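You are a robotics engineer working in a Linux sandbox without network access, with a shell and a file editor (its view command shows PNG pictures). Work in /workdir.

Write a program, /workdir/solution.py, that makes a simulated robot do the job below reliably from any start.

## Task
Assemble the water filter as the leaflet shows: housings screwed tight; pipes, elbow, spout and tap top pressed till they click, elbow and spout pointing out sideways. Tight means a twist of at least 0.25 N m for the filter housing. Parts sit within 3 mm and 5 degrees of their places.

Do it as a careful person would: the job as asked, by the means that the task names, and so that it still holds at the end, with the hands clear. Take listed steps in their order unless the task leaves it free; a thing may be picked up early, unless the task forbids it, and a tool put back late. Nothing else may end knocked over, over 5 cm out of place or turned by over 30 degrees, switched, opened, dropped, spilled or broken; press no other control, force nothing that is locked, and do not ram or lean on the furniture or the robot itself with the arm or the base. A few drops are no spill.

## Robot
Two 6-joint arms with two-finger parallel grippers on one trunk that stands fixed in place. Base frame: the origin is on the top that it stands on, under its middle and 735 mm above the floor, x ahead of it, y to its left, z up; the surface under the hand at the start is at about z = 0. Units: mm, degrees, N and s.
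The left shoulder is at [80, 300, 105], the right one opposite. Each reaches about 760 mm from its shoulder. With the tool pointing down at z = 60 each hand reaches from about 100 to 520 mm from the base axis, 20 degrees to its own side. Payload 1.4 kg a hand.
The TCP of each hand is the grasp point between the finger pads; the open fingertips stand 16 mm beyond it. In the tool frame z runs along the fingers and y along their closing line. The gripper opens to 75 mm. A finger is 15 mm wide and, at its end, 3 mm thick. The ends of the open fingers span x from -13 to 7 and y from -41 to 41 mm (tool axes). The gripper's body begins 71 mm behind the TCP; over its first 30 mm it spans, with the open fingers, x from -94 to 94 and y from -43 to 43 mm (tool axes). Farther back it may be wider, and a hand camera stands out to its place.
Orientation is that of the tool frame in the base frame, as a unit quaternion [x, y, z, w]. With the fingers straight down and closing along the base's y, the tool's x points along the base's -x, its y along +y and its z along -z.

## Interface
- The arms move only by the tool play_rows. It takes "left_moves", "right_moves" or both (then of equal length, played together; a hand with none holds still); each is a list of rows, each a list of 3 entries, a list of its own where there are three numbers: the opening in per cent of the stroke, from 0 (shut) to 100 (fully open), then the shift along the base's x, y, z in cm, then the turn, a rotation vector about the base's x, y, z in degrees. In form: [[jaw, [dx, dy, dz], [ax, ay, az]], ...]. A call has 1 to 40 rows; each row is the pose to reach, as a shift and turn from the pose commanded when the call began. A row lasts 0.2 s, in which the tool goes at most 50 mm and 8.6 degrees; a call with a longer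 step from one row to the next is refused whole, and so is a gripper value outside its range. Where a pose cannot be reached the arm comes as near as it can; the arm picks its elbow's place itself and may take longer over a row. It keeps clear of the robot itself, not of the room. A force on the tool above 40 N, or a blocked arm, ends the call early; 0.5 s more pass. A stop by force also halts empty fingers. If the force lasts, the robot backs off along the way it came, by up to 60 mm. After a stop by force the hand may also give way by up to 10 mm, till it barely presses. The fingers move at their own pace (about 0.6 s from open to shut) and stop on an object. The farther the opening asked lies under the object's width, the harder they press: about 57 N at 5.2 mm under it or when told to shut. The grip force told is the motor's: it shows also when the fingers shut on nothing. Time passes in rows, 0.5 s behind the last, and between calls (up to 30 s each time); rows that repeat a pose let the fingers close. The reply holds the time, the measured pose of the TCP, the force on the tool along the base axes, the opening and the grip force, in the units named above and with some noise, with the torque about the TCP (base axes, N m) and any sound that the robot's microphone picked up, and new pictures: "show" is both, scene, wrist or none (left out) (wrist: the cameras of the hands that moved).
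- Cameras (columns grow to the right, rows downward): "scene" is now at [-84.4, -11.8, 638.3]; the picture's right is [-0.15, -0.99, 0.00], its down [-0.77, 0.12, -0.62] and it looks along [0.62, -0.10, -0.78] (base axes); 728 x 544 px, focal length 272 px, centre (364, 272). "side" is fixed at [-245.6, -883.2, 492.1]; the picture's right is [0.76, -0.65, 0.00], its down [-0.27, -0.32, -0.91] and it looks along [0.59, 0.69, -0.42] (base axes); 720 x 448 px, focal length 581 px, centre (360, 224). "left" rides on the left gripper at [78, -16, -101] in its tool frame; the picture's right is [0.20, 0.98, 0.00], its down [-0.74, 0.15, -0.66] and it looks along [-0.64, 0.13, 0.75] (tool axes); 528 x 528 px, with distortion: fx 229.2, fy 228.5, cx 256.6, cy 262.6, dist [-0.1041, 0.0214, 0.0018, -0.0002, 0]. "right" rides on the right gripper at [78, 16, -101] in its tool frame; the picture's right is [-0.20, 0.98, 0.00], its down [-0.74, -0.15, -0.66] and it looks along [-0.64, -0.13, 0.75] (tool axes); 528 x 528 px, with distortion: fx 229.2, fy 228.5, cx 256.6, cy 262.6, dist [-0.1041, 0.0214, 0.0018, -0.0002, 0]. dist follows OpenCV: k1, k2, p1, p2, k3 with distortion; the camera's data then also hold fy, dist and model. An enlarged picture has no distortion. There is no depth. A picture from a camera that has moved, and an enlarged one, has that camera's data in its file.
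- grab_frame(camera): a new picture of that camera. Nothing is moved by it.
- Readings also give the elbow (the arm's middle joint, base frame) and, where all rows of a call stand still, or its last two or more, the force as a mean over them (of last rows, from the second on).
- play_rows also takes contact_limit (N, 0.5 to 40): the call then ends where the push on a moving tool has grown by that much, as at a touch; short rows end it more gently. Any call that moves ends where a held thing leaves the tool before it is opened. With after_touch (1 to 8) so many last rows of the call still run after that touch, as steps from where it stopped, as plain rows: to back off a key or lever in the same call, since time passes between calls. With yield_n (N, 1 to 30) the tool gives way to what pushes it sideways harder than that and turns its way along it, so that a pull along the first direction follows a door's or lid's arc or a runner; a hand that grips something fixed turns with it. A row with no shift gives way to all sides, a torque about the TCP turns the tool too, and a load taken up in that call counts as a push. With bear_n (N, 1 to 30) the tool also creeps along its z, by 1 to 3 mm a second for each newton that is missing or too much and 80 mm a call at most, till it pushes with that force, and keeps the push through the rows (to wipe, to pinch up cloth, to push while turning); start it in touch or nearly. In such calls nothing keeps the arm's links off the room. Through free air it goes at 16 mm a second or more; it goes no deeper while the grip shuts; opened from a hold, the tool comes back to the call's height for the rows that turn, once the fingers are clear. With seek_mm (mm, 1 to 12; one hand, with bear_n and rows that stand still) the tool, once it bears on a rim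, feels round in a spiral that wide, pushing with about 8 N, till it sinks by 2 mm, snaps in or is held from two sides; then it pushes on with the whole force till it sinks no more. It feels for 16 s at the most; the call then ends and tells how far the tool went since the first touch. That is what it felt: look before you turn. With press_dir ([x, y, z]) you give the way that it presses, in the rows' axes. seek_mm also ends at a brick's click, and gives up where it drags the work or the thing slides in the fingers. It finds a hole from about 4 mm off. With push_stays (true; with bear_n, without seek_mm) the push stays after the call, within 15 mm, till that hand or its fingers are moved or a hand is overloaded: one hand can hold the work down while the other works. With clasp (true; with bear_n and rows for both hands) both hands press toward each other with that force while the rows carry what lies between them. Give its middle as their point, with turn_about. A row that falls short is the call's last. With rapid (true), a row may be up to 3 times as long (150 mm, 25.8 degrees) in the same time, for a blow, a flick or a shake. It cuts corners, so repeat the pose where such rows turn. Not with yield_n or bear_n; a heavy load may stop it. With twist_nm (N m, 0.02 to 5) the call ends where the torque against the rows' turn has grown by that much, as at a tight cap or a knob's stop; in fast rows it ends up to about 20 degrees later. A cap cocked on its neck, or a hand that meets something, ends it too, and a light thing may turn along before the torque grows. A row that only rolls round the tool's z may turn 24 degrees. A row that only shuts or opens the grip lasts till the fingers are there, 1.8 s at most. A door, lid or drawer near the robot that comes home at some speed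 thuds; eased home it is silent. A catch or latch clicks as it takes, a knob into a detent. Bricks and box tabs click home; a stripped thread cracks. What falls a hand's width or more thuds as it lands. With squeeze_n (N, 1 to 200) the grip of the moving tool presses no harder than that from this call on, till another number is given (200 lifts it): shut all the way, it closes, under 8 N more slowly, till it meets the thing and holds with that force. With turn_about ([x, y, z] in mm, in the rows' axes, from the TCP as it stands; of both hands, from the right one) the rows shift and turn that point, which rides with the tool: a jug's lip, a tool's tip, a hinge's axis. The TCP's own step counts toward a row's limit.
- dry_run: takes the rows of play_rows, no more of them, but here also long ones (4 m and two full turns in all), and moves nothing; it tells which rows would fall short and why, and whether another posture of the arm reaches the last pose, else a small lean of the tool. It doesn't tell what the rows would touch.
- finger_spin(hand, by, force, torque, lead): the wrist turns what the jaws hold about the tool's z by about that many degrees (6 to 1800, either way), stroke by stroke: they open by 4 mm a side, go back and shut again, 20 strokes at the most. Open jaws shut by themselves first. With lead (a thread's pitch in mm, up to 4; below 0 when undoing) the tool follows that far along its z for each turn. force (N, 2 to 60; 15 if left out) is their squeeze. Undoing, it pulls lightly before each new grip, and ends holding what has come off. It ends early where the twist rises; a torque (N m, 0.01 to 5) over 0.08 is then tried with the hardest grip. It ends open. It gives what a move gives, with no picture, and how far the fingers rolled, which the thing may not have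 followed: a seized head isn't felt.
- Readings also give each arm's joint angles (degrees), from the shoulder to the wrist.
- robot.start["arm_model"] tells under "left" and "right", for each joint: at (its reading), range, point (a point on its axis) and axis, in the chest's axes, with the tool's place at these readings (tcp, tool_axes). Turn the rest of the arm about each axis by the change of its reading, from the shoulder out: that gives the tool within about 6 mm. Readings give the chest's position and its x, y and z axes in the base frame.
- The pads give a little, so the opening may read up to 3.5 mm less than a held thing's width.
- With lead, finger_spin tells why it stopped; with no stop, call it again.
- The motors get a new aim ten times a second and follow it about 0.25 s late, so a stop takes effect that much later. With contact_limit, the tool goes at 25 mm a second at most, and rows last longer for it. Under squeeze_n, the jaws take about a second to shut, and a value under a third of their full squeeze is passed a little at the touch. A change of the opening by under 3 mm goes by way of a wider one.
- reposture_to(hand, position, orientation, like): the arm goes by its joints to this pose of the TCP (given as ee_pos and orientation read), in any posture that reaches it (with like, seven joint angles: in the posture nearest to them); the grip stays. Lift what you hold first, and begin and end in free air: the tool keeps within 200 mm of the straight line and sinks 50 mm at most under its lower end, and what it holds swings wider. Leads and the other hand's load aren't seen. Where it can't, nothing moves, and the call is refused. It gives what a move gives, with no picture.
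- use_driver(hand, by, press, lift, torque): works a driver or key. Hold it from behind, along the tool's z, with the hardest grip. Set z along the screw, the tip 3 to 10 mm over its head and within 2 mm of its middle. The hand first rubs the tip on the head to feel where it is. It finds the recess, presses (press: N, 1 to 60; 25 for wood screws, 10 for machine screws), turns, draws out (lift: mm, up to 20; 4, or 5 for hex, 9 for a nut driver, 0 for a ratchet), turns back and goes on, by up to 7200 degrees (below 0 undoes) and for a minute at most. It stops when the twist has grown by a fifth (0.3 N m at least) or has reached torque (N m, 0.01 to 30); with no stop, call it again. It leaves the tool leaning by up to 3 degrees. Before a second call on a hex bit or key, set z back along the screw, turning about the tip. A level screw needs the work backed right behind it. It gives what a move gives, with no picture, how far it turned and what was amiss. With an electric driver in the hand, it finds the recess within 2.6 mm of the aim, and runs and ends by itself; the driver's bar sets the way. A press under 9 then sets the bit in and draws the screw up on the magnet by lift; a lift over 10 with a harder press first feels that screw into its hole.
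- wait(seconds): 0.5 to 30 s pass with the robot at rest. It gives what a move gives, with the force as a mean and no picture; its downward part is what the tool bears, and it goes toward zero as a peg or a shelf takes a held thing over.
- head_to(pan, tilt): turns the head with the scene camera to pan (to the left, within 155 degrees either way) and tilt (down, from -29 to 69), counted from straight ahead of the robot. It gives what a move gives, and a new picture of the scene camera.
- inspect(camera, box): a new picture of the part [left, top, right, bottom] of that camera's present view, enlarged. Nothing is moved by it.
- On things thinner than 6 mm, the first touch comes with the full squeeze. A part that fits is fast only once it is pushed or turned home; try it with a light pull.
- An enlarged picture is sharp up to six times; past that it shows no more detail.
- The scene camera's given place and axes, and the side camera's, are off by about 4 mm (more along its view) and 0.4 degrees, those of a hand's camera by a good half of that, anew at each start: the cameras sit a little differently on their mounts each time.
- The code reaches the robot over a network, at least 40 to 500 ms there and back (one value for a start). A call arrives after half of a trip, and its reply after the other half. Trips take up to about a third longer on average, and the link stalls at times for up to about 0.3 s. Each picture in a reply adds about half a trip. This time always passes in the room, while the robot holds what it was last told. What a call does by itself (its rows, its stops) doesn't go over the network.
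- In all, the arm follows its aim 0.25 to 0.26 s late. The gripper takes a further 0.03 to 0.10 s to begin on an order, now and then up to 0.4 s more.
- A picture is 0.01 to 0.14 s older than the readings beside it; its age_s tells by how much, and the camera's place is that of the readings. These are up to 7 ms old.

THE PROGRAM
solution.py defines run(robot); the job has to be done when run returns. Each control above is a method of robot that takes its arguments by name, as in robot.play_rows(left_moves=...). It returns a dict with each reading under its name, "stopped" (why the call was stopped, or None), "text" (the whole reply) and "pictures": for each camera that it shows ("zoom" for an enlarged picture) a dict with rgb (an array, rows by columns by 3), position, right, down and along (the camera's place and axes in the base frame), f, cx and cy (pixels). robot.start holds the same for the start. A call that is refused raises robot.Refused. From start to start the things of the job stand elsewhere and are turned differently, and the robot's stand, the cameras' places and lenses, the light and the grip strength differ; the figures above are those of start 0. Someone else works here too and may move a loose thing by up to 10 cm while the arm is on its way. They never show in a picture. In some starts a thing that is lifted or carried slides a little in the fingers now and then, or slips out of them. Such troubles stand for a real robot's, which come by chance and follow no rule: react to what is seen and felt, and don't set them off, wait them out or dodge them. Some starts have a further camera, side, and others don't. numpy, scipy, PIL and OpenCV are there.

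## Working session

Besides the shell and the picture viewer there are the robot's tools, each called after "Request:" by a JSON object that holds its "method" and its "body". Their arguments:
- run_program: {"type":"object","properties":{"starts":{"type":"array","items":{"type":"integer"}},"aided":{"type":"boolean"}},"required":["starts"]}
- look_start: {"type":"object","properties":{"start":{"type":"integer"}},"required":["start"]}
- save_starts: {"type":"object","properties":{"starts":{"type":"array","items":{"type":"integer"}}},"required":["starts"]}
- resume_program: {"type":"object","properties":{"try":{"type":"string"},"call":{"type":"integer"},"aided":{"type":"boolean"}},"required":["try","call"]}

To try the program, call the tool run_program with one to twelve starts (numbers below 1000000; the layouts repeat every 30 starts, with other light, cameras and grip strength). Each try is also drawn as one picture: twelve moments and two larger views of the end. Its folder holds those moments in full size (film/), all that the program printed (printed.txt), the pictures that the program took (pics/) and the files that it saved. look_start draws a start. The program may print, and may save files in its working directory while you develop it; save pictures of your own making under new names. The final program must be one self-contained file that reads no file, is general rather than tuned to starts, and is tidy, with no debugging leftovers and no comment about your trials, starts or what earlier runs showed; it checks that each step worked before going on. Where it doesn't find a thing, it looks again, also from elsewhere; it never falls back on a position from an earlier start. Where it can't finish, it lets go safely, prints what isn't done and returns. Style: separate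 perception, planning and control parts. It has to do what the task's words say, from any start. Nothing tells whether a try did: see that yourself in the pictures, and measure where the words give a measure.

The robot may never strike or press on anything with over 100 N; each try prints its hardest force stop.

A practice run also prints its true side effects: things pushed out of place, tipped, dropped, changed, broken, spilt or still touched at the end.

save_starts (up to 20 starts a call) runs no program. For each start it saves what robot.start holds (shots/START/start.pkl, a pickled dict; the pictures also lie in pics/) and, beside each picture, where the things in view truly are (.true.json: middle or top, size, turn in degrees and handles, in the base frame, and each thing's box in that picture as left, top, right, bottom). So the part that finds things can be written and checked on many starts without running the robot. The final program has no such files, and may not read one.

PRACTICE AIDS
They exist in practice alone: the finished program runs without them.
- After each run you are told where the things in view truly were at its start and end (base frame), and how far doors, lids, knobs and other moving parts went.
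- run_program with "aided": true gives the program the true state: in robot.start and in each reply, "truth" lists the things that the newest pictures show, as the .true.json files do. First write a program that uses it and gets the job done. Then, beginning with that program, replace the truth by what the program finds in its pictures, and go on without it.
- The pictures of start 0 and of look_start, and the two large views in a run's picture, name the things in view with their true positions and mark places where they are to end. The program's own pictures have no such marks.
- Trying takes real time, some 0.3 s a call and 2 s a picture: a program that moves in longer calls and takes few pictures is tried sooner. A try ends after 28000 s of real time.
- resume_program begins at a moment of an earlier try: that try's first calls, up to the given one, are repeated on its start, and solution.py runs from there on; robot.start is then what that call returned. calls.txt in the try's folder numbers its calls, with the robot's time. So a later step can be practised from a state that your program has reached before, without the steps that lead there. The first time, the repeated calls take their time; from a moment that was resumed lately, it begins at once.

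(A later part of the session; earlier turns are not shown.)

View /workdir/v/g0.png

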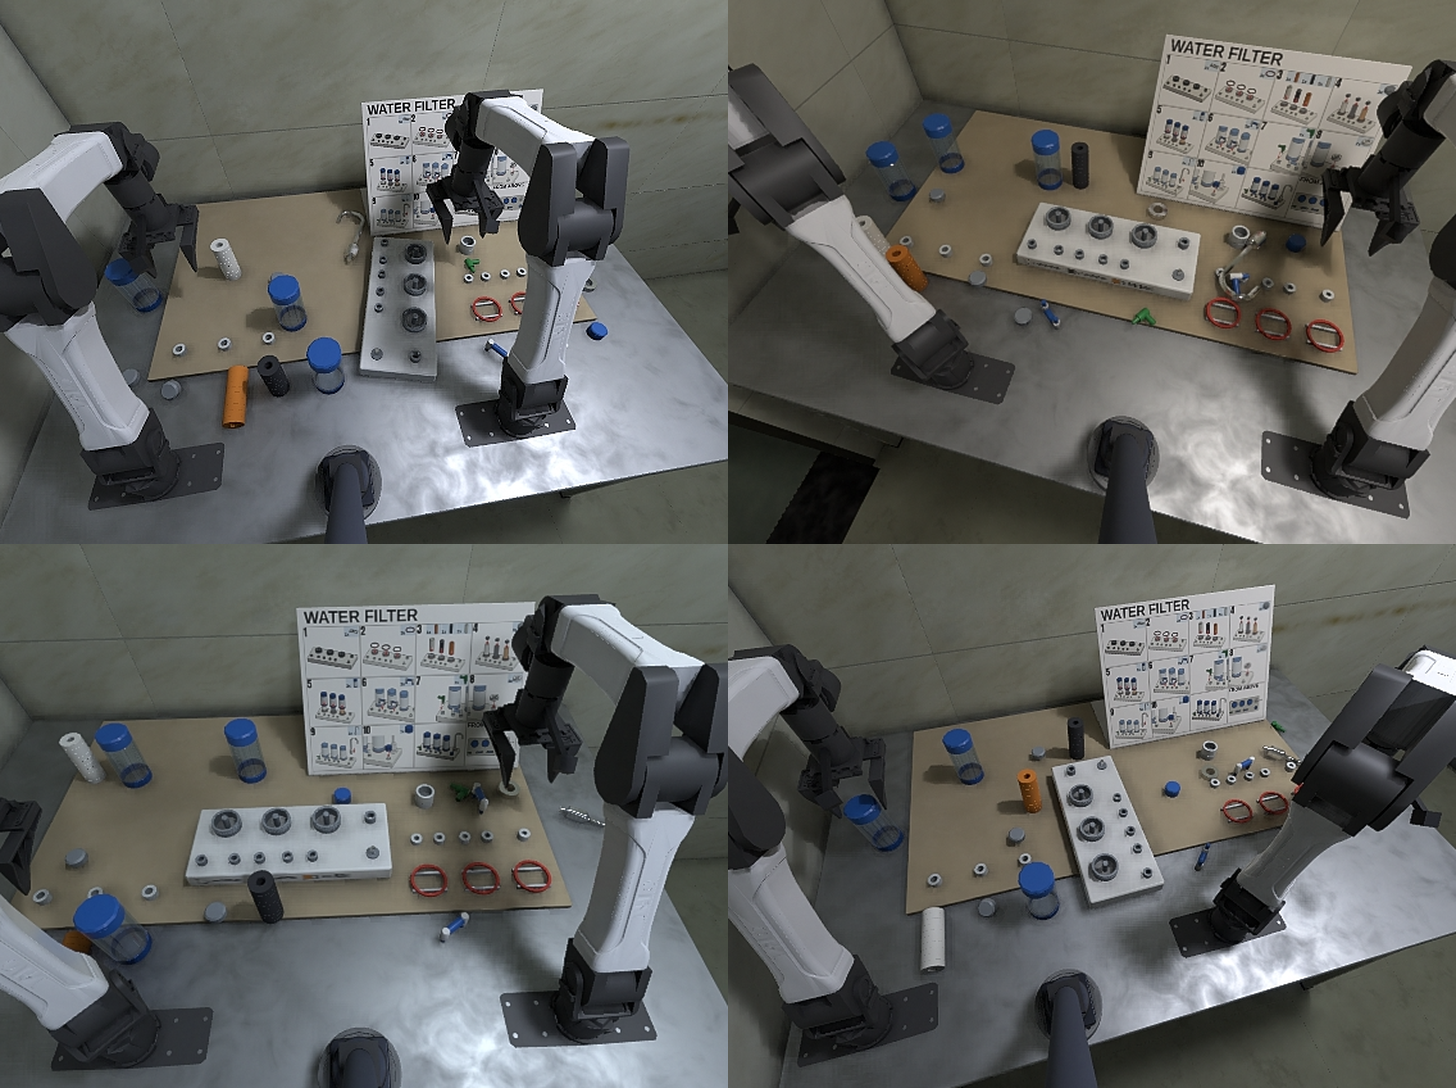

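View /workdir/v/g1.png

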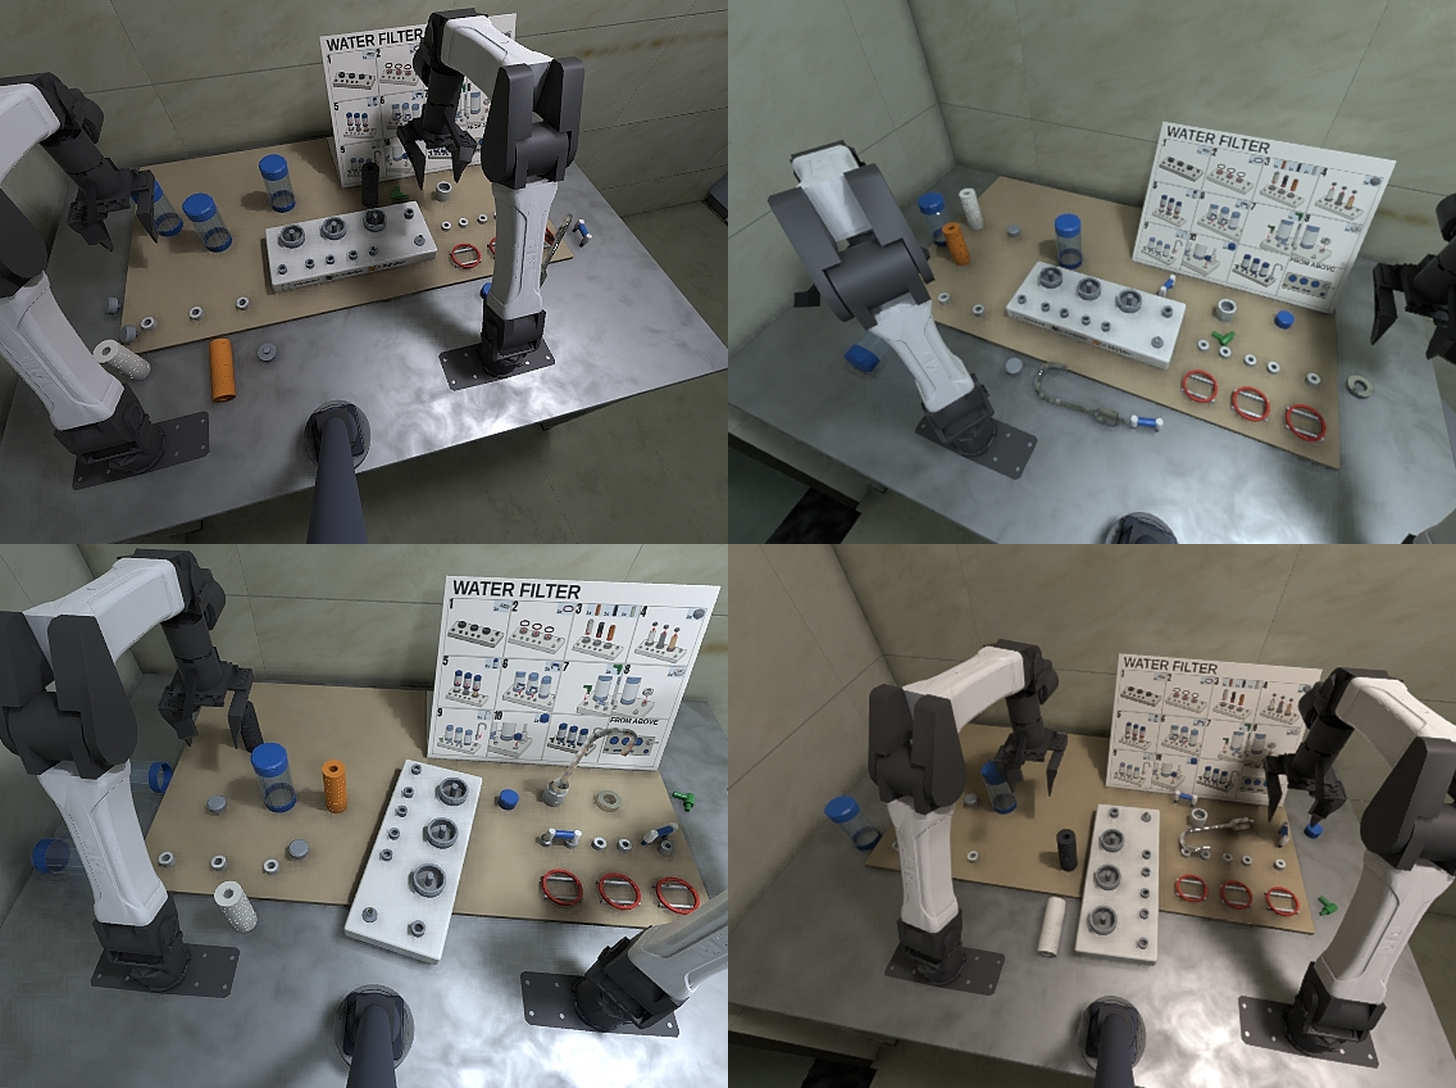

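View /workdir/v/g2.png

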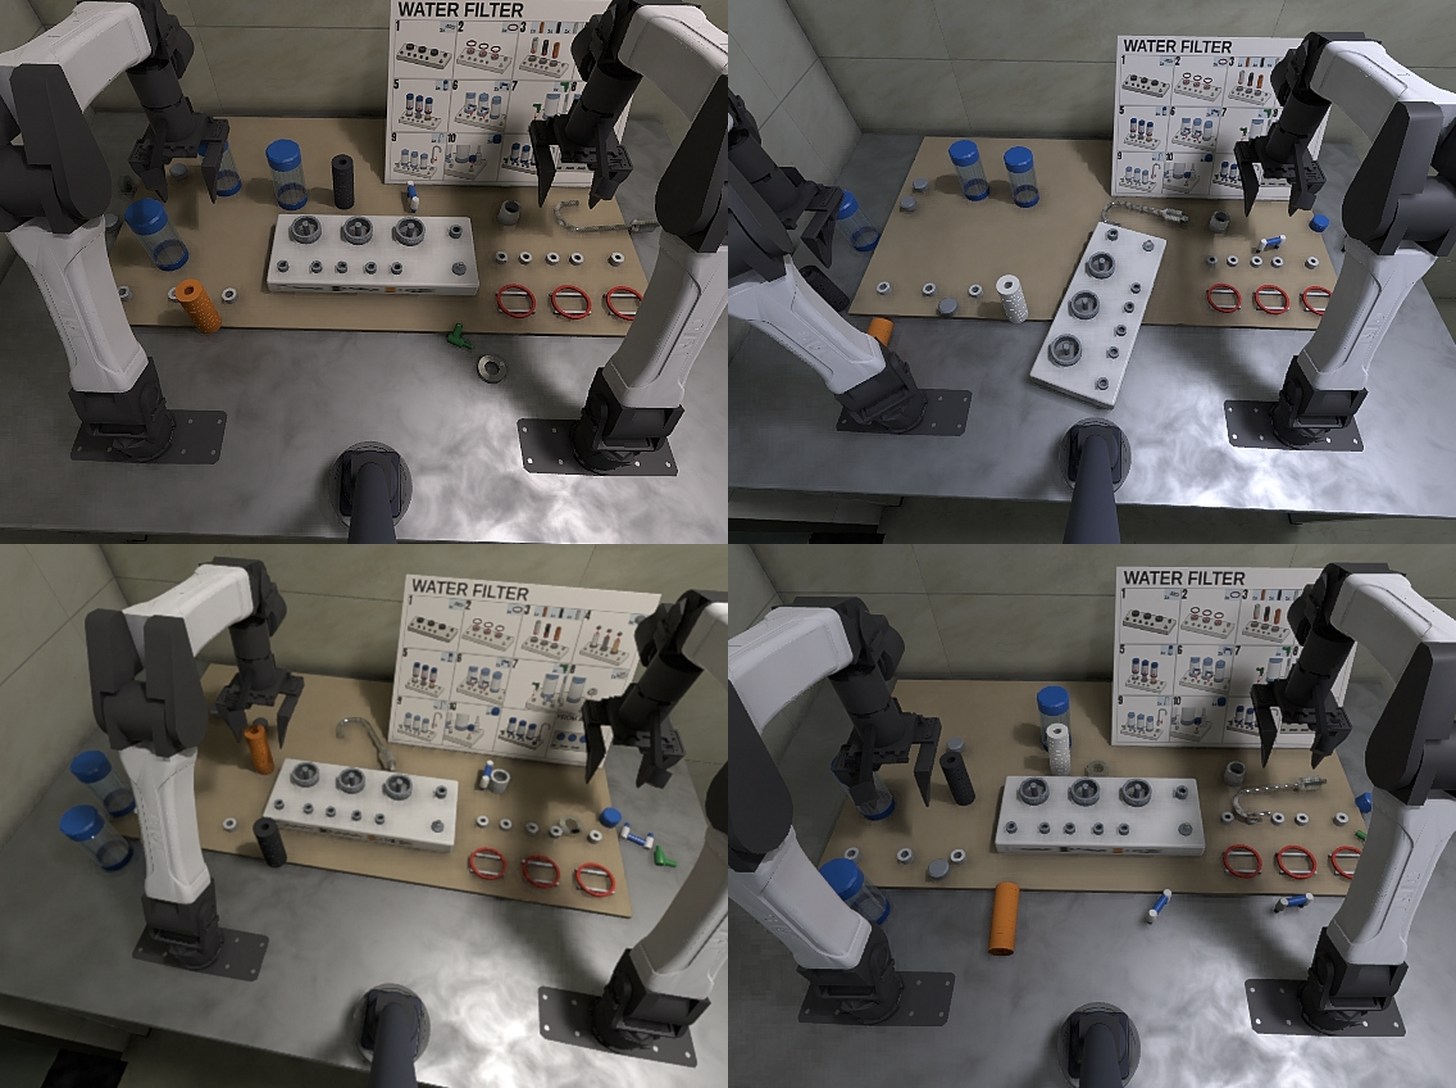

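View /workdir/v/g3.png

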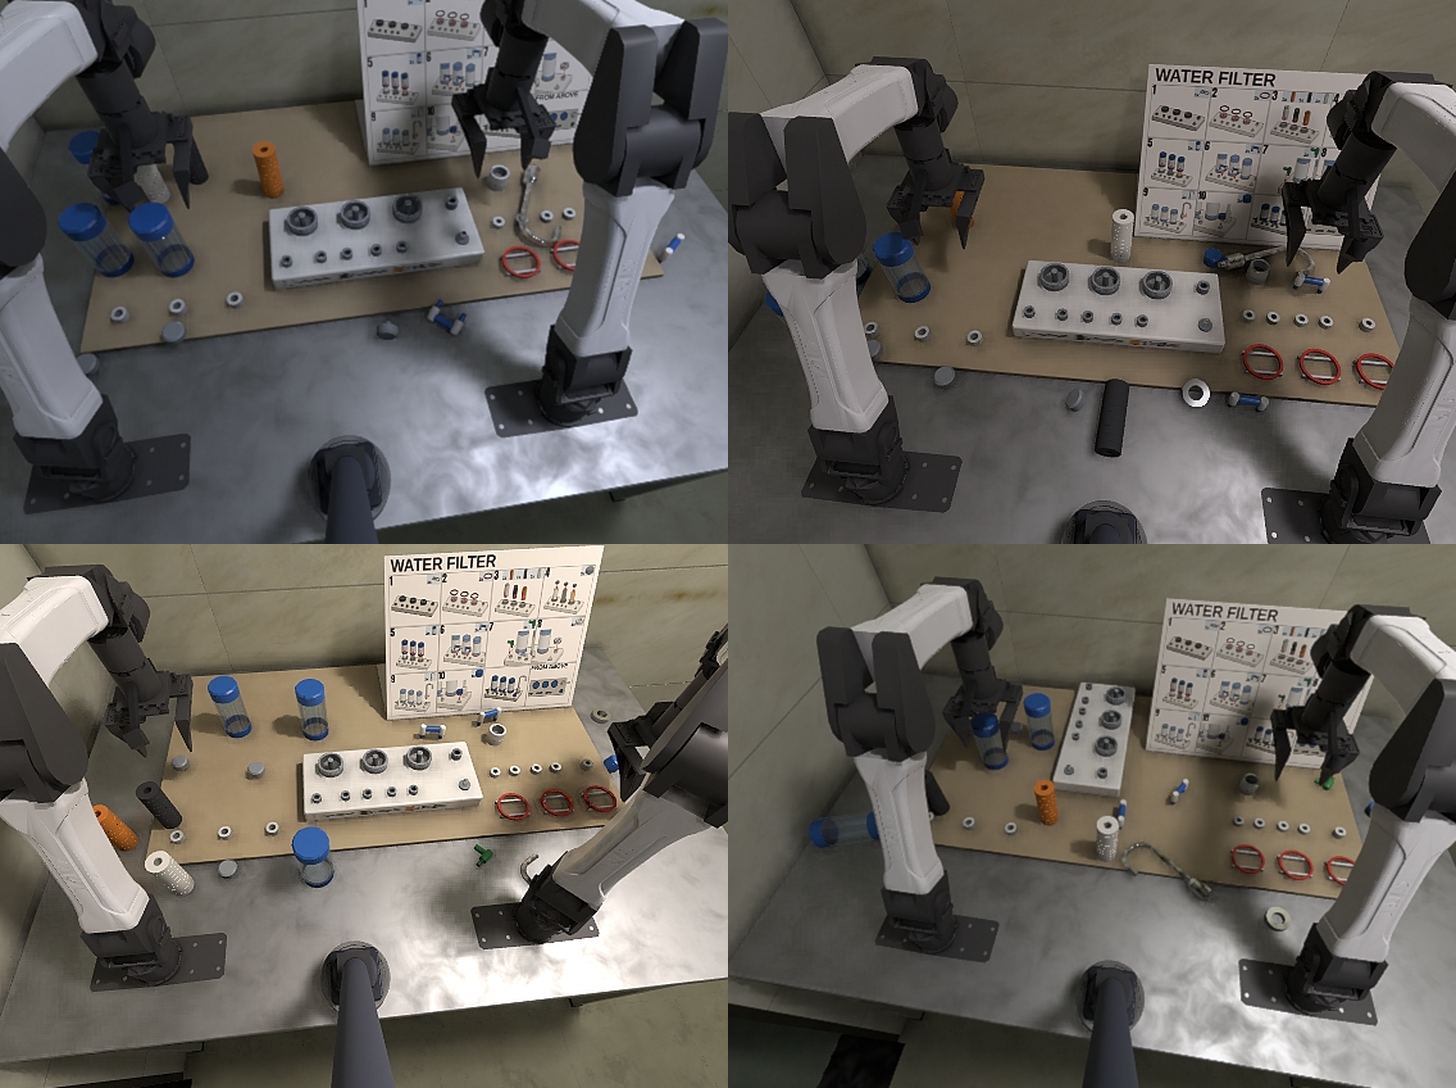

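View /workdir/v/g4.png

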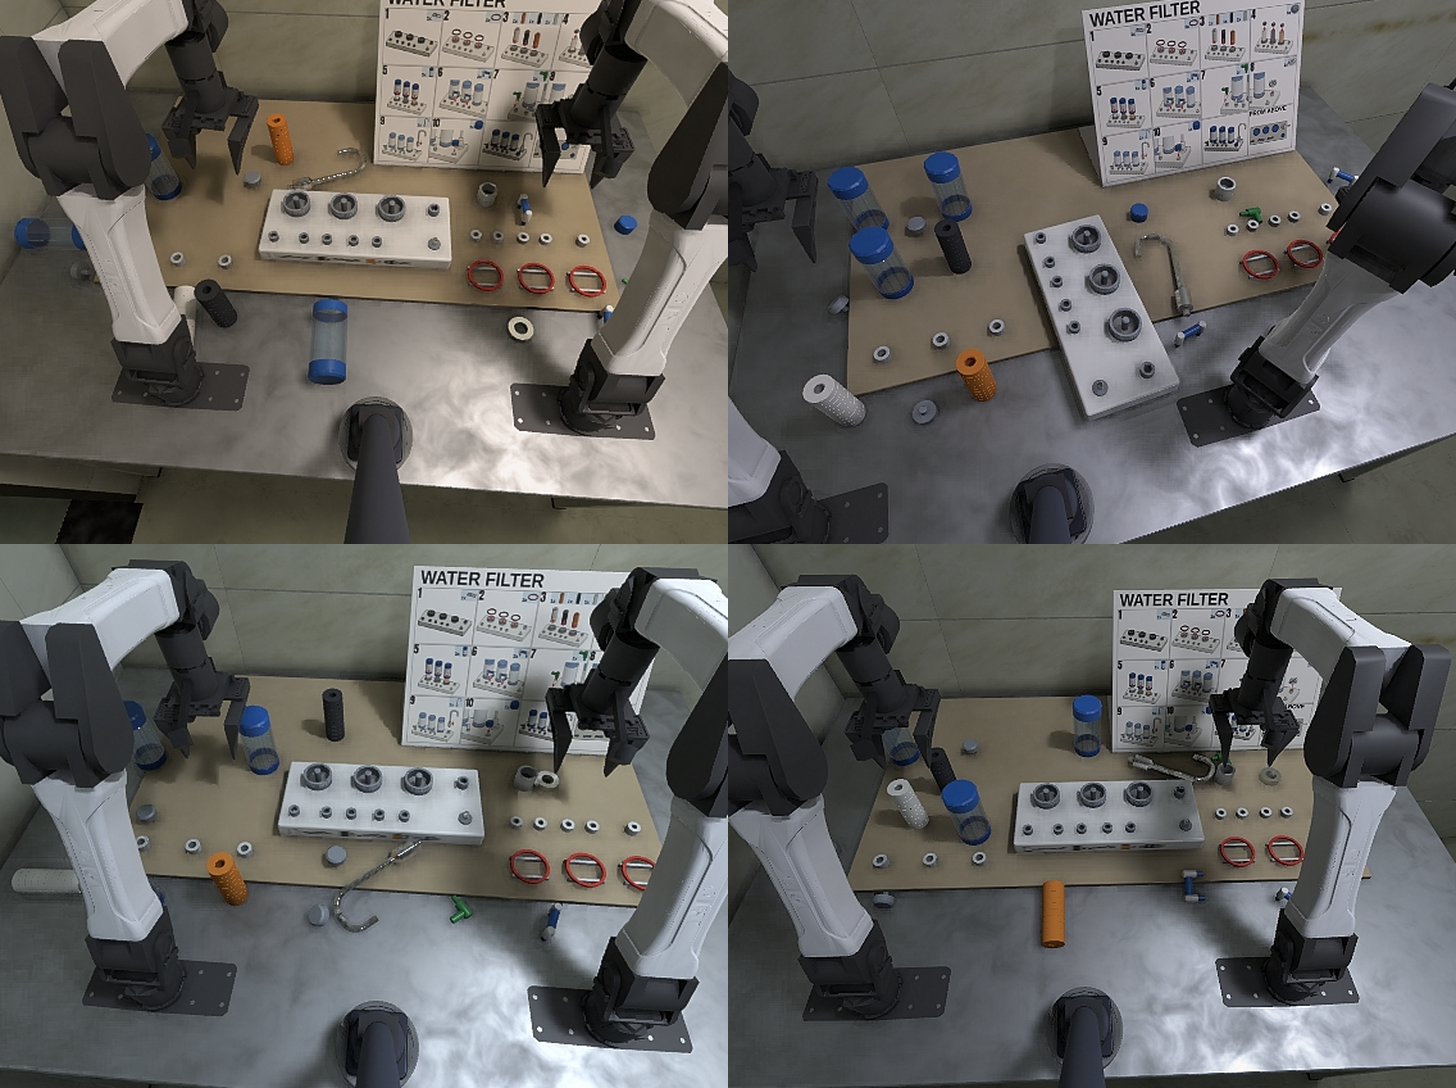

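```bash
cd /workdir; which gcc g++ cc clang; pip list 2>/dev/null | head -40; lscpu | grep -E "Model name|Flags" | cut -c1-900
mkdir -p src exp; cat > exp/kin0.py <<'E'
import numpy as np, pickle
from scipy.spatial.transform import Rotation as Rot
for s in (0,1,3,5,17):
  st=pickle.load(open(f'shots/{s}/start.pkl','rb'))
  for h in ('left','right'):
    m=st['arm_model'][h]; at=np.array(m['at']); P=np.array(m['point']); A=np.array(m['axis'])
    T=np.eye(4); 
    q0=np.array([0,0,0,0,0,90,0.])
    pts=[];ax=[]
    for i in range(7):
        pts.append(T[:3,:3]@P[i]+T[:3,3]); ax.append(T[:3,:3]@A[i])
        if i==2: continue
        R=Rot.from_rotvec(A[i]/np.linalg.norm(A[i])*np.radians(q0[i]-at[i])).as_matrix()
        M=np.eye(4); M[:3,:3]=R; M[:3,3]=P[i]-R@P[i]; T=T@M
    print(s,h,np.round(pts,1).tolist(),np.round(T[:3,:3]@m['tcp']+T[:3,3],2))
    if s==0: print(np.round(ax,3).tolist(),np.round(T[:3,:3]@np.array(m['tool_axes']).T,4))
  for h in ('left','right'):
    c=st['pictures'][h]; R=Rot.from_quat(st[h+'_orientation']).as_matrix()
    print('  cam',np.round(R.T@(c['position']-st[h+'_ee_pos']),1),np.round(R.T@c['right'],3),np.round(R.T@c['along'],3),c['f'],c['fy'],c['cx'],c['cy'],c['dist'])
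  print('  side',st['pictures']['side']['position'],st['pictures']['side']['f'],'scene',st['pictures']['scene']['position'])
E
python3 exp/kin0.py
```

```text
0 left [[60.0, 300.0, -40.9], [80.0, 300.0, 0.0], [80.0, 300.0, 0.0], [80.0, 300.0, 264.1], [20.0, 300.0, 509.1], [-19.5, 300.0, 583.0], [20.0, 300.0, 618.4]] [ 64.07 300.02 749.37]
[[0.0, 0.0, -1.0], [-0.0, 1.0, 0.0], [0.0, 0.0, 0.0], [-0.0, 1.0, -0.0], [-0.0, 1.0, -0.0], [-1.0, -0.0, 0.0], [-0.0, 0.0, -1.0]] [[ 1.e+00 -1.e-04  1.e-04]
 [ 0.e+00  1.e+00 -0.e+00]
 [-0.e+00 -0.e+00  1.e+00]]
0 right [[60.0, -300.0, -40.9], [80.0, -300.0, 0.0], [80.0, -300.0, 0.0], [80.0, -300.0, 264.1], [20.0, -300.0, 509.0], [-19.5, -300.0, 583.0], [20.0, -300.0, 618.3]] [  64.01 -300.01  749.35]
[[0.0, 0.0, 1.0], [0.0, 1.0, 0.0], [0.0, 0.0, 0.0], [0.0, 1.0, 0.0], [0.0, 1.0, -0.0], [1.0, -0.0, 0.0], [-0.0, 0.0, 1.0]] [[ 1.e+00  1.e-04 -0.e+00]
 [-0.e+00  1.e+00  1.e-04]
 [ 1.e-04 -0.e+00  1.e+00]]
  cam [  78.4  -15.6 -100.2] [0.202 0.979 0.001] [-0.643  0.132  0.754] 229.2 228.5 256.6 262.6 [-0.1041  0.0214  0.0018 -0.0002  0.    ]
  cam [  78.    16.4 -100.3] [-0.202  0.979  0.   ] [-0.643 -0.133  0.754] 229.2 228.5 256.6 262.6 [-0.1041  0.0214  0.0018 -0.0002  0.    ]
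  side [-245.6 -883.2  492.1] 581.0 scene [-84.4 -11.8 638.3]
1 left [[60.0, 300.0, -40.9], [80.0, 300.0, -0.0], [80.0, 300.0, 0.0], [79.9, 300.0, 264.1], [19.9, 300.0, 509.1], [-19.5, 300.0, 583.1], [20.0, 300.0, 618.4]] [ 63.98 300.07 749.41]
1 right [[60.0, -300.0, -40.9], [80.0, -300.0, -0.0], [80.0, -300.0, 0.0], [80.0, -299.9, 264.1], [20.0, -300.0, 509.1], [-19.5, -300.0, 583.0], [20.1, -300.0, 618.3]] [  63.98 -300.    749.39]
  cam [  78.4  -16.8 -100.1] [ 0.202  0.979 -0.002] [-0.643  0.134  0.754] 229.2 228.5 256.6 262.6 [-0.1041  0.0214  0.0018 -0.0002  0.    ]
  cam [  78.5   16.2 -100.5] [-0.202  0.979 -0.002] [-0.643 -0.131  0.754] 229.2 228.5 256.6 262.6 [-0.1041  0.0214  0.0018 -0.0002  0.    ]
  side [  -41.3 -1103.7   508.5] 615.4 scene [-91.1  18.2 631.7]
3 left [[60.0, 300.0, -40.9], [80.0, 300.0, 0.0], [80.0, 300.0, 0.0], [80.0, 300.0, 264.1], [20.1, 300.0, 509.0], [-19.4, 300.0, 583.0], [20.1, 300.0, 618.3]] [ 64.01 299.99 749.29]
3 right [[60.0, -300.0, -40.9], [80.0, -299.9, -0.0], [80.0, -299.9, -0.0], [80.0, -299.9, 264.0], [19.9, -300.0, 509.0], [-19.6, -300.0, 583.0], [19.9, -300.0, 618.3]] [  63.9  -300.03  749.33]
  cam [  78.5  -16.3 -100.1] [0.204 0.979 0.001] [-0.644  0.134  0.753] 229.2 228.5 256.6 262.6 [-0.1041  0.0214  0.0018 -0.0002  0.    ]
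  cam [  78.2   16.  -100.5] [-0.201  0.979 -0.001] [-0.645 -0.132  0.753] 229.2 228.5 256.6 262.6 [-0.1041  0.0214  0.0018 -0.0002  0.    ]
  side [  431.4 -1153.8   613. ] 446.4 scene [-88.6 -18.6 634.7]
5 left [[60.0, 300.0, -40.9], [80.0, 300.0, 0.0], [80.0, 300.0, 0.0], [80.0, 299.9, 264.0], [20.0, 299.9, 509.0], [-19.5, 300.0, 582.9], [19.9, 300.0, 618.3]] [ 63.94 299.93 749.22]
5 right [[60.0, -300.0, -40.9], [80.0, -300.0, -0.0], [80.0, -300.0, -0.0], [80.0, -300.0, 264.0], [20.0, -300.0, 509.1], [-19.5, -300.0, 583.0], [20.0, -300.0, 618.4]] [  64.06 -299.98  749.34]
  cam [  77.8  -15.9 -100.2] [ 0.203  0.979 -0.001] [-0.643  0.134  0.754] 229.2 228.5 256.6 262.6 [-0.1041  0.0214  0.0018 -0.0002  0.    ]
  cam [  77.9   16.  -100. ] [-0.202  0.979 -0.   ] [-0.642 -0.132  0.755] 229.2 228.5 256.6 262.6 [-0.1041  0.0214  0.0018 -0.0002  0.    ]
  side [-626.9 -808.2  517.4] 615.4 scene [-85.1  29.7 644.4]
17 left [[60.0, 300.0, -40.9], [80.0, 300.0, 0.0], [80.0, 300.0, 0.0], [80.0, 300.0, 264.0], [20.0, 300.0, 509.0], [-19.6, 300.0, 583.0], [19.9, 300.0, 618.3]] [ 63.95 299.99 749.24]
17 right [[60.0, -300.0, -40.9], [80.0, -300.0, 0.0], [80.0, -300.0, 0.0], [80.0, -300.0, 264.1], [20.1, -300.0, 509.1], [-19.5, -300.0, 583.0], [20.1, -300.0, 618.4]] [  64.1  -300.04  749.32]
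  cam [ 78.7 -15.8 -99.9] [0.202 0.979 0.002] [-0.643  0.132  0.755] 229.2 228.5 256.6 262.6 [-0.1041  0.0214  0.0018 -0.0002  0.    ]
  cam [  78.3   16.4 -100.4] [-0.203  0.979  0.001] [-0.643 -0.134  0.754] 229.2 228.5 256.6 262.6 [-0.1041  0.0214  0.0018 -0.0002  0.    ]
  side [ -390.1 -1368.6   454. ] 615.4 scene [-89.8 -19.7 633.8]which: no gcc in (/usr/local/sbin:/usr/local/bin:/usr/sbin:/usr/bin:/sbin:/bin)
which: no g++ in (/usr/local/sbin:/usr/local/bin:/usr/sbin:/usr/bin:/sbin:/bin)
which: no cc in (/usr/local/sbin:/usr/local/bin:/usr/sbin:/usr/bin:/sbin:/bin)
which: no clang in (/usr/local/sbin:/usr/local/bin:/usr/sbin:/usr/bin:/sbin:/bin)
bash: lscpu: command not found
```

Request:
{"method": "run_program", "body": {"starts": [1,8,14], "aided": true}}

```text
start 1: the program ran to its end; ended at 193 s after 59 calls; force stops 0; side effects: none; picture: runs/004_start1/film.png
truly, at the start (base frame, mm): filter base middle [350.0, 102.0, 43.0], turned -90.0 degrees; red seal ring middle [270.0, -123.0, 23.0], turned -90.0 degrees; white sediment cartridge middle [231.0, 523.0, 62.0], turned 135.0 degrees; grey top guide middle [222.0, 321.0, 24.0], turned 90.0 degrees; red seal ring middle [270.0, -208.0, 23.0], turned -90.0 degrees; black carbon cartridge middle [524.0, 209.0, 62.0], turned -4.0 degrees; grey top guide middle [176.0, 217.0, 12.0], turned 104.0 degrees; red seal ring middle [270.0, -293.0, 23.0], turned -90.0 degrees; orange resin cartridge middle [196.0, 439.0, 50.0], turned -143.0 degrees; grey top guide middle [397.0, 493.0, 24.0], turned 118.0 degrees; chrome trim ring middle [481.0, 28.0, 18.0], turned 151.0 degrees; filter housing middle [407.0, 591.0, 60.0], turned 45.0 degrees; filter housing middle [505.0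, 515.0, 72.0], turned -100.0 degrees; filter housing middle [513.0, 278.0, 72.0], turned -77.0 degrees; blue link pipe middle [191.0, 171.0, 18.0], turned -131.0 degrees; blue link pipe middle [332.0, -150.0, 24.0], turned 17.0 degrees
truly, at the end (base frame, mm): filter base middle [350.0, 102.0, 43.0], turned -90.0 degrees; red seal ring middle [270.0, -123.0, 23.0], turned -90.0 degrees; white sediment cartridge middle [231.0, 523.0, 62.0], turned 135.0 degrees; grey top guide middle [222.0, 321.0, 24.0], turned 90.0 degrees; red seal ring middle [270.0, -208.0, 23.0], turned -90.0 degrees; black carbon cartridge middle [524.0, 209.0, 62.0], turned -4.0 degrees; grey top guide middle [176.0, 217.0, 12.0], turned 104.0 degrees; red seal ring middle [270.0, -293.0, 23.0], turned -90.0 degrees; orange resin cartridge middle [196.0, 439.0, 50.0], turned -143.0 degrees; grey top guide middle [397.0, 493.0, 24.0], turned 118.0 degrees; chrome trim ring middle [481.0, 28.0, 18.0], turned 151.0 degrees; filter housing middle [407.0, 591.0, 60.0], turned 45.0 degrees; filter housing middle [505.0, 515.0, 72.0], turned -100.0 degrees; filter housing middle [513.0, 278.0, 72.0], turned -77.0 degrees; blue link pipe middle [191.0, 171.0, 18.0], turned -131.0 degrees; blue link pipe middle [332.0, -150.0, 24.0], turned 17.0 degrees
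-0.03 -0.08 -0.53  0.35 -0.64  0.46] [-0.2, -5.2, -2.4] 2.9 154.9 None
right [ 44. -20. 120.  39. -29.  96.] err [ 1.4  0.4 -1.7] [-0.6 -0.6  0.1] dq [ 0.11  0.41 -0.32  0.21  0.62 -0.65] [1.6, 2.3, 2.6] 6.48 162.4 None
right [ 42. -15.  92.  71.  -9.  57.] err [-2.3  3.3  1. ] [0.5 0.4 0.4] dq [ 0.54  0.2  -0.19 -0.09 -0.43  0.46] [-2.4, -0.7, -3.5] 2.15 164.6 None
right [ 65. -13. 119.  23.  25.  50.] err [-0.2  1.3  4.2] [ 0.7  0.5 -0.1] dq [-0.14  0.03 -0.91  0.78 -0.49  0.67] [0.3, -1.8, 1.5] 2.11 167.0 None
right [ 66.  30.  50.  78.   4. -30.] err [ 1.8 -2.5  3.1] [ 0.3 -0.3 -0.9] dq [-0.28 -0.48  0.09  0.03  0.32  0.56] [-2.1, -6.9, -4.9] 2.92 170.7 None
right [50. -3. 94. 59. -6. 11.] err [-0.9  1.2 -2.9] [-0.8 -0.2  0.3] dq [ 0.61  0.45  0.    0.07  0.72 -0.08] [1.9, 3.0, 3.6] 2.89 173.3 None
right [76.  6. 85. 53. 13. 68.] err [-2.3 -3.8 -1.2] [-0.6  0.3  0.4] dq [ 0.06 -0.42  0.41  0.61 -0.32 -0.25] [-0.1, -2.8, -2.0] 2.63 175.3 None
right [ 77. -17. 122.  32.  18. -63.] err [-0.9  2.1 -2. ] [-0.1  0.7  0.1] dq [-0.09  0.56 -0.34  0.13 -0.68  0.33] [0.4, 3.4, 2.3] 4.37 179.8 None
right [ 57. -10. 116.  27.  15. -75.] err [-0.1 -4.5 -3.5] [-0.7  0.4 -0.1] dq [-0.43 -0.31  0.57  0.46 -0.22 -0.2 ] [-3.2, -2.8, -2.0] 2.13 181.4 None
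right [ 83.  -8. 125.  18.  47. -59.] err [-0.9  0.4  2.2] [-0.   0.4  0.8] dq [-0.03 -0.58 -0.18  0.48 -0.82 -0.46] [0.6, 1.4, 2.3] 2.1 183.1 None
right [ 68.  14.  95.  36.  30. -81.] err [-0.7 -0.8  1.4] [ 0.7 -0.4 -0.3] dq [ 0.13 -0.52  0.69 -0.78  0.33  0.4 ] [-2.2, -4.5, -2.2] 2.23 184.9 None
time: 184.9
left_ee_pos: [216.1, 563.5, 293.1]
left_orientation: [-0.469, 0.814, 0.173, 0.297]
left_wrist_force: [-0.3, -1.1, -1.2]
left_mean force: [-0.03, -0.86, -0.56]
left_ft_torque: [0.03, 0.03, -0.02]
left_width: 75.1
left_grip_force: 0.0
left_joint angles: [-59.0, -9.9, 0.0, 80.0, 69.6, 90.9, 0.6]
left_elbow: [47.1, 275.2, 363.8]
right_ee_pos: [336.1, 63.7, 174.3]
right_orientation: [0.864, -0.322, 0.281, -0.265]
right_wrist_force: [-2.2, -4.5, -2.2]
right_mean force: [-2.38, -5.88, -3.07]
right_ft_torque: [0.1, -0.08, -0.05]
right_width: 75.2
right_grip_force: 0.0
right_joint angles: [68.3, 13.3, 0.0, 96.1, 35.0, 120.5, -80.9]
right_elbow: [88.1, -228.4, 361.7]
right joints allow a turn about the tool's z of: [210.0, -30.0]
chest position: [0.0, 0.1, 105.0]
chest axes: [[1.0, 0.0, 0.0], [0.0, 1.0, 0.0], [0.0, 0.0, 1.0]]
head pan, tilt: [14.8, 56.5]
inspect 1.573120355606079
total 197.53177547454834 1797949577.9857533

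start 8: the program ran to its end; ended at 213 s after 59 calls; force stops 0; side effects: none; picture: runs/004_start8/film.png
truly, at the start (base frame, mm): filter base middle [350.0, 2.0, 43.0], turned -90.0 degrees; red seal ring middle [270.0, -223.0, 23.0], turned -90.0 degrees; white sediment cartridge middle [252.0, 423.0, 62.0], turned 150.0 degrees; grey top guide middle [418.0, 472.0, 12.0], turned -35.0 degrees; red seal ring middle [270.0, -308.0, 23.0], turned -90.0 degrees; black carbon cartridge middle [477.0, 56.0, 62.0], turned -91.0 degrees; grey top guide middle [536.0, 374.0, 24.0], turned 32.0 degrees; red seal ring middle [270.0, -393.0, 23.0], turned -90.0 degrees; orange resin cartridge middle [224.0, 251.0, 62.0], turned 149.0 degrees; grey top guide middle [512.0, 471.0, 16.0], turned -1.0 degrees; chrome trim ring middle [163.0, -174.0, 6.0], turned 2.0 degrees; filter housing middle [346.0, 342.0, 72.0], turned -121.0 degrees; filter housing middle [514.0, 282.0, 72.0], turned -118.0 degrees; filter housing middle [483.0, 153.0, 72.0], turned 179.0 degrees; blue link pipe middle [197.0, -413.0, 18.0], turned -62.0 degrees; blue link pipe middle [477.0, -67.0, 30.0], turned 11.0 degrees
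truly, at the end (base frame, mm): filter base middle [350.0, 2.0, 43.0], turned -90.0 degrees; red seal ring middle [270.0, -223.0, 23.0], turned -90.0 degrees; white sediment cartridge middle [252.0, 423.0, 62.0], turned 150.0 degrees; grey top guide middle [418.0, 472.0, 12.0], turned -35.0 degrees; red seal ring middle [270.0, -308.0, 23.0], turned -90.0 degrees; black carbon cartridge middle [477.0, 56.0, 62.0], turned -91.0 degrees; grey top guide middle [536.0, 374.0, 24.0], turned 32.0 degrees; red seal ring middle [270.0, -393.0, 23.0], turned -90.0 degrees; orange resin cartridge middle [224.0, 251.0, 62.0], turned 149.0 degrees; grey top guide middle [512.0, 471.0, 16.0], turned -1.0 degrees; chrome trim ring middle [163.0, -174.0, 6.0], turned 2.0 degrees; filter housing middle [346.0, 342.0, 72.0], turned -121.0 degrees; filter housing middle [514.0, 282.0, 72.0], turned -118.0 degrees; filter housing middle [483.0, 153.0, 72.0], turned 179.0 degrees; blue link pipe middle [197.0, -413.0, 18.0], turned -62.0 degrees; blue link pipe middle [477.0, -67.0, 30.0], turned 11.0 degrees
.5] dq [ 0.14  0.22 -0.65  0.81  0.74  0.52] [1.8, -0.8, 2.2] 2.34 176.6 None
right [51. 18. 76. 61. 15. 37.] err [ 0.6 -0.6  1.9] [0.2 0.  0.1] dq [-0.2  -0.07 -0.31  0.21 -0.27 -0.25] [-3.2, -4.5, -2.9] 2.53 179.2 None
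right [ 68. -15.  90.  78.  24. -32.] err [2.2 2.9 0.7] [ 0.8  0.4 -0.3] dq [-0.62  0.48 -0.59 -0.47 -0.68  0.03] [1.3, 2.2, 3.2] 2.84 182.7 None
right [ 65. -23.  97.  75.  18.  -7.] err [0.7 0.4 0.8] [-0.7 -0.1  0.1] dq [ 0.19  0.69 -0.7   0.6   0.4  -0.08] [0.5, 1.4, 2.6] 2.29 184.7 None
right [ 72. -33. 119.  58.  23. -10.] err [-0.2  0.7  0.4] [ 0.1  0.5 -0.4] dq [-0.21  0.37 -0.45  0.29 -0.33  0.47] [0.9, 1.1, 4.1] 2.13 186.4 None
right [-25. -39. 119.  83. -48.  58.] err [ 0.9 -2.  -3.6] [-0.4  0.2  0. ] dq [-0.37  0.31  0.44 -0.17  0.33 -0.78] [0.5, 2.1, -2.3] 4.25 191.9 None
right [ 19. -24. 124.  52. -44.  30.] err [-0.3 -1.5  3.2] [ 0.6 -0.  -0.2] dq [-0.71 -0.34 -0.21  0.51 -0.78 -0.26] [0.3, -1.4, 2.1] 2.61 194.9 None
right [ 26. -19.  88.  79.  -8. -25.] err [-1.5 -1.1 -2. ] [ 0.1  0.2 -0.3] dq [-0.22 -0.48  0.79 -0.19 -0.14  0.22] [-0.6, -2.1, -2.9] 4.14 198.0 None
right [ 64. -23. 104.  69.  18.  70.] err [ 0.5 -1.1  1.3] [-0.2  0.1  0.2] dq [-0.42  0.1  -0.45  0.39 -0.35 -0.57] [2.8, 1.4, 3.5] 3.81 200.8 None
right [ 16. -28. 124.  43. -36.  59.] err [ 0.9 -1.2  1.8] [-0.4  0.6 -0.4] dq [-0.17  0.42 -1.02  1.22  0.34  0.07] [1.8, 1.4, 1.7] 3.34 203.3 None
right [ 42. -15.  92.  71.  -9.  57.] err [-0.9  0.  -0.7] [ 0.4 -0.   0.2] dq [-0.1  -0.46  0.73 -0.57 -0.43 -0.15] [-1.2, -2.8, -3.8] 2.64 205.5 None
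time: 205.5
left_ee_pos: [212.0, 564.3, 293.2]
left_orientation: [-0.471, 0.813, 0.172, 0.296]
left_wrist_force: [-0.6, -1.2, -0.9]
left_mean force: [-0.21, -1.51, -1.07]
left_ft_torque: [0.1, -0.02, 0.08]
left_width: 75.1
left_grip_force: 0.1
left_joint angles: [-60.1, -10.0, 0.0, 80.0, 69.9, 90.1, 0.0]
left_elbow: [49.1, 276.4, 364.2]
right_ee_pos: [221.9, -65.9, 262.3]
right_orientation: [0.102, 0.953, 0.261, 0.114]
right_wrist_force: [-1.2, -2.8, -3.8]
right_mean force: [-1.66, -2.28, -5.09]
right_ft_torque: [0.08, 0.01, 0.03]
right_width: 74.9
right_grip_force: 0.0
right_joint angles: [42.2, -15.5, 0.0, 92.9, 70.9, 80.2, 57.2]
right_elbow: [18.8, -333.0, 359.6]
right joints allow a turn about the tool's z of: [60.0, -190.0]
chest position: [0.1, -0.0, 105.0]
chest axes: [[1.0, 0.0, 0.0], [0.0, 1.0, 0.0], [0.0, 0.0, 1.0]]
head pan, tilt: [1.4, 56.6]
inspect 1.3134989738464355
total 210.53844618797302 1797949591.749154

start 14: the program ran to its end; ended at 188 s after 59 calls; force stops 1, the hardest at 49 N; side effects: none; picture: runs/004_start14/film.png
truly, at the start (base frame, mm): filter base middle [350.0, -98.0, 43.0], turned -90.0 degrees; red seal ring middle [270.0, -323.0, 23.0], turned -90.0 degrees; white sediment cartridge middle [183.0, 282.0, 50.0], turned 155.0 degrees; grey top guide middle [437.0, 313.0, 24.0], turned 69.0 degrees; red seal ring middle [270.0, -408.0, 23.0], turned -90.0 degrees; black carbon cartridge middle [310.0, 315.0, 62.0], turned 60.0 degrees; grey top guide middle [404.0, 160.0, 24.0], turned 13.0 degrees; red seal ring middle [270.0, -493.0, 23.0], turned -90.0 degrees; orange resin cartridge middle [279.0, 395.0, 50.0], turned -93.0 degrees; grey top guide middle [200.0, 203.0, 12.0], turned 139.0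 degrees; chrome trim ring middle [498.0, -603.0, 6.0], turned -135.0 degrees; filter housing middle [509.0, 40.0, 72.0], turned 156.0 degrees; filter housing middle [183.0, 50.0, 60.0], turned -154.0 degrees; filter housing middle [534.0, 207.0, 72.0], turned 73.0 degrees; blue link pipe middle [465.0, -205.0, 30.0], turned -98.0 degrees; blue link pipe middle [496.0, -336.0, 30.0], turned 104.0 degrees
truly, at the end (base frame, mm): filter base middle [350.0, -98.0, 43.0], turned -90.0 degrees; red seal ring middle [270.0, -323.0, 23.0], turned -90.0 degrees; white sediment cartridge middle [183.0, 282.0, 50.0], turned 155.0 degrees; grey top guide middle [437.0, 313.0, 24.0], turned 69.0 degrees; red seal ring middle [270.0, -408.0, 23.0], turned -90.0 degrees; black carbon cartridge middle [310.0, 315.0, 62.0], turned 60.0 degrees; grey top guide middle [404.0, 160.0, 24.0], turned 13.0 degrees; red seal ring middle [270.0, -493.0, 23.0], turned -90.0 degrees; orange resin cartridge middle [279.0, 395.0, 50.0], turned -93.0 degrees; grey top guide middle [200.0, 203.0, 12.0], turned 139.0 degrees; chrome trim ring middle [498.0, -603.0, 6.0], turned -135.0 degrees; filter housing middle [509.0, 40.0, 72.0], turned 155.0 degrees; filter housing middle [183.0, 50.0, 60.0], turned -154.0 degrees; filter housing middle [534.0, 207.0, 72.0], turned 73.0 degrees; blue link pipe middle [465.0, -205.0, 30.0], turned -98.0 degrees; blue link pipe middle [496.0, -336.0, 30.0], turned 104.0 degrees
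 [3.2, -1.3, 2.5] 3.86 139.3 None
right [ -3. -21. 117.  51. -37. -47.] err [ 0.2 -0.2 -3.3] [-0.3  0.1 -0.2] dq [ 0.2  -0.05  0.7  -0.7   0.46  0.2 ] [-1.8, 2.4, -3.1] 4.12 142.9 None
right [ 42. -15.  92.  71.  -9.  57.] err [ 0.4 -0.1 -1.7] [ 0.2 -0.1  0.3] dq [-0.19 -0.23  0.69 -0.61 -0.28 -0.42] [-1.0, -1.6, -4.3] 3.87 146.3 None
right [74. -2. 89. 81. 48. 90.] err [ 0.1 -1.  -0.9] [ 0.1  0.5 -0. ] dq [-0.36 -0.23  0.24 -0.22 -0.6  -0.33] [1.0, -3.2, -2.3] 2.25 148.9 None
right [ 60. -28. 102.  74.  22. -29.] err [-0.4 -0.4  1.6] [-0.1 -0.2 -0.3] dq [ 0.31  0.14 -0.43  0.44  0.47  0.4 ] [-0.1, 1.2, 2.1] 3.51 152.7 None
right [ 26. -16.  99.  63. -13. -56.] err [-4.5 -2.1 -1.7] [-0.5  0.5 -0.4] dq [ 0.32 -0.57  0.5   0.63  0.59  0.42] [-3.4, -0.4, -3.2] 2.02 154.8 None
right [ 18. -21. 113.  69.  -2.  75.] err [2.5 3.  2.7] [ 0.4 -0.6  1.1] dq [ 0.2   0.41 -0.66 -0.39 -0.47 -0.76] [2.6, 1.2, 2.9] 3.71 159.6 None
right [ -2. -37. 111.  68. -34. -96.] err [-0.9 -0.7 -5.4] [-0.6  1.2 -0.3] dq [0.52 0.24 0.46 0.26 0.98 0.36] [0.1, 3.4, -2.3] 4.59 165.3 None
right [40. 14. 72. 81. -6. 88.] err [-0.  -0.5  1.4] [ 0.4 -0.1  0.3] dq [-0.2  -0.24  0.1  -0.15 -0.33 -0.48] [-3.1, -3.5, -3.2] 4.32 171.0 None
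right [  43.  -28.  124.   54.   19. -109.] err [0.6 0.7 0.4] [ 0.1  0.4 -0.1] dq [-0.15  0.47 -0.58  0.4  -0.33  0.13] [0.9, 0.2, 1.6] 5.25 177.5 None
right [-24. -31. 109.  81. -43. -29.] err [ 1.2 -0.9 -4.4] [-0.7  0.3  0.5] dq [ 0.63  0.25  0.63 -0.67  0.77 -0.27] [1.7, 1.1, -3.0] 3.77 182.6 None
time: 182.6
left_ee_pos: [527.7, 404.4, 236.8]
left_orientation: [0.805, -0.315, 0.319, -0.388]
left_wrist_force: [0.1, -1.4, -0.3]
left_mean force: [-0.9, -0.36, -0.14]
left_ft_torque: [0.06, 0.1, -0.08]
left_width: 75.0
left_grip_force: 0.1
left_joint angles: [-12.0, -2.7, 0.0, 111.7, 11.9, 104.9, 116.7]
left_elbow: [69.5, 300.2, 366.8]
right_ee_pos: [239.1, -274.6, 228.2]
right_orientation: [-0.112, 0.913, 0.24, 0.311]
right_wrist_force: [1.7, 1.1, -3.0]
right_mean force: [0.76, 1.83, -3.32]
right_ft_torque: [-0.08, -0.02, -0.02]
right_width: 75.2
right_grip_force: 0.0
right_joint angles: [-23.8, -30.6, 0.0, 109.1, 80.6, 47.8, -29.7]
right_elbow: [-46.0, -254.9, 332.7]
right joints allow a turn about the tool's z of: [90.0, -90.0]
chest position: [0.1, 0.0, 105.2]
chest axes: [[1.0, 0.0, 0.0], [0.0, 1.0, 0.0], [0.0, 0.0, 1.0]]
head pan, tilt: [-5.9, 58.4]
stops so far: 1, the hardest at 49 N
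inspect 1.360835313796997
total 196.43375730514526 1797949580.8790257
```

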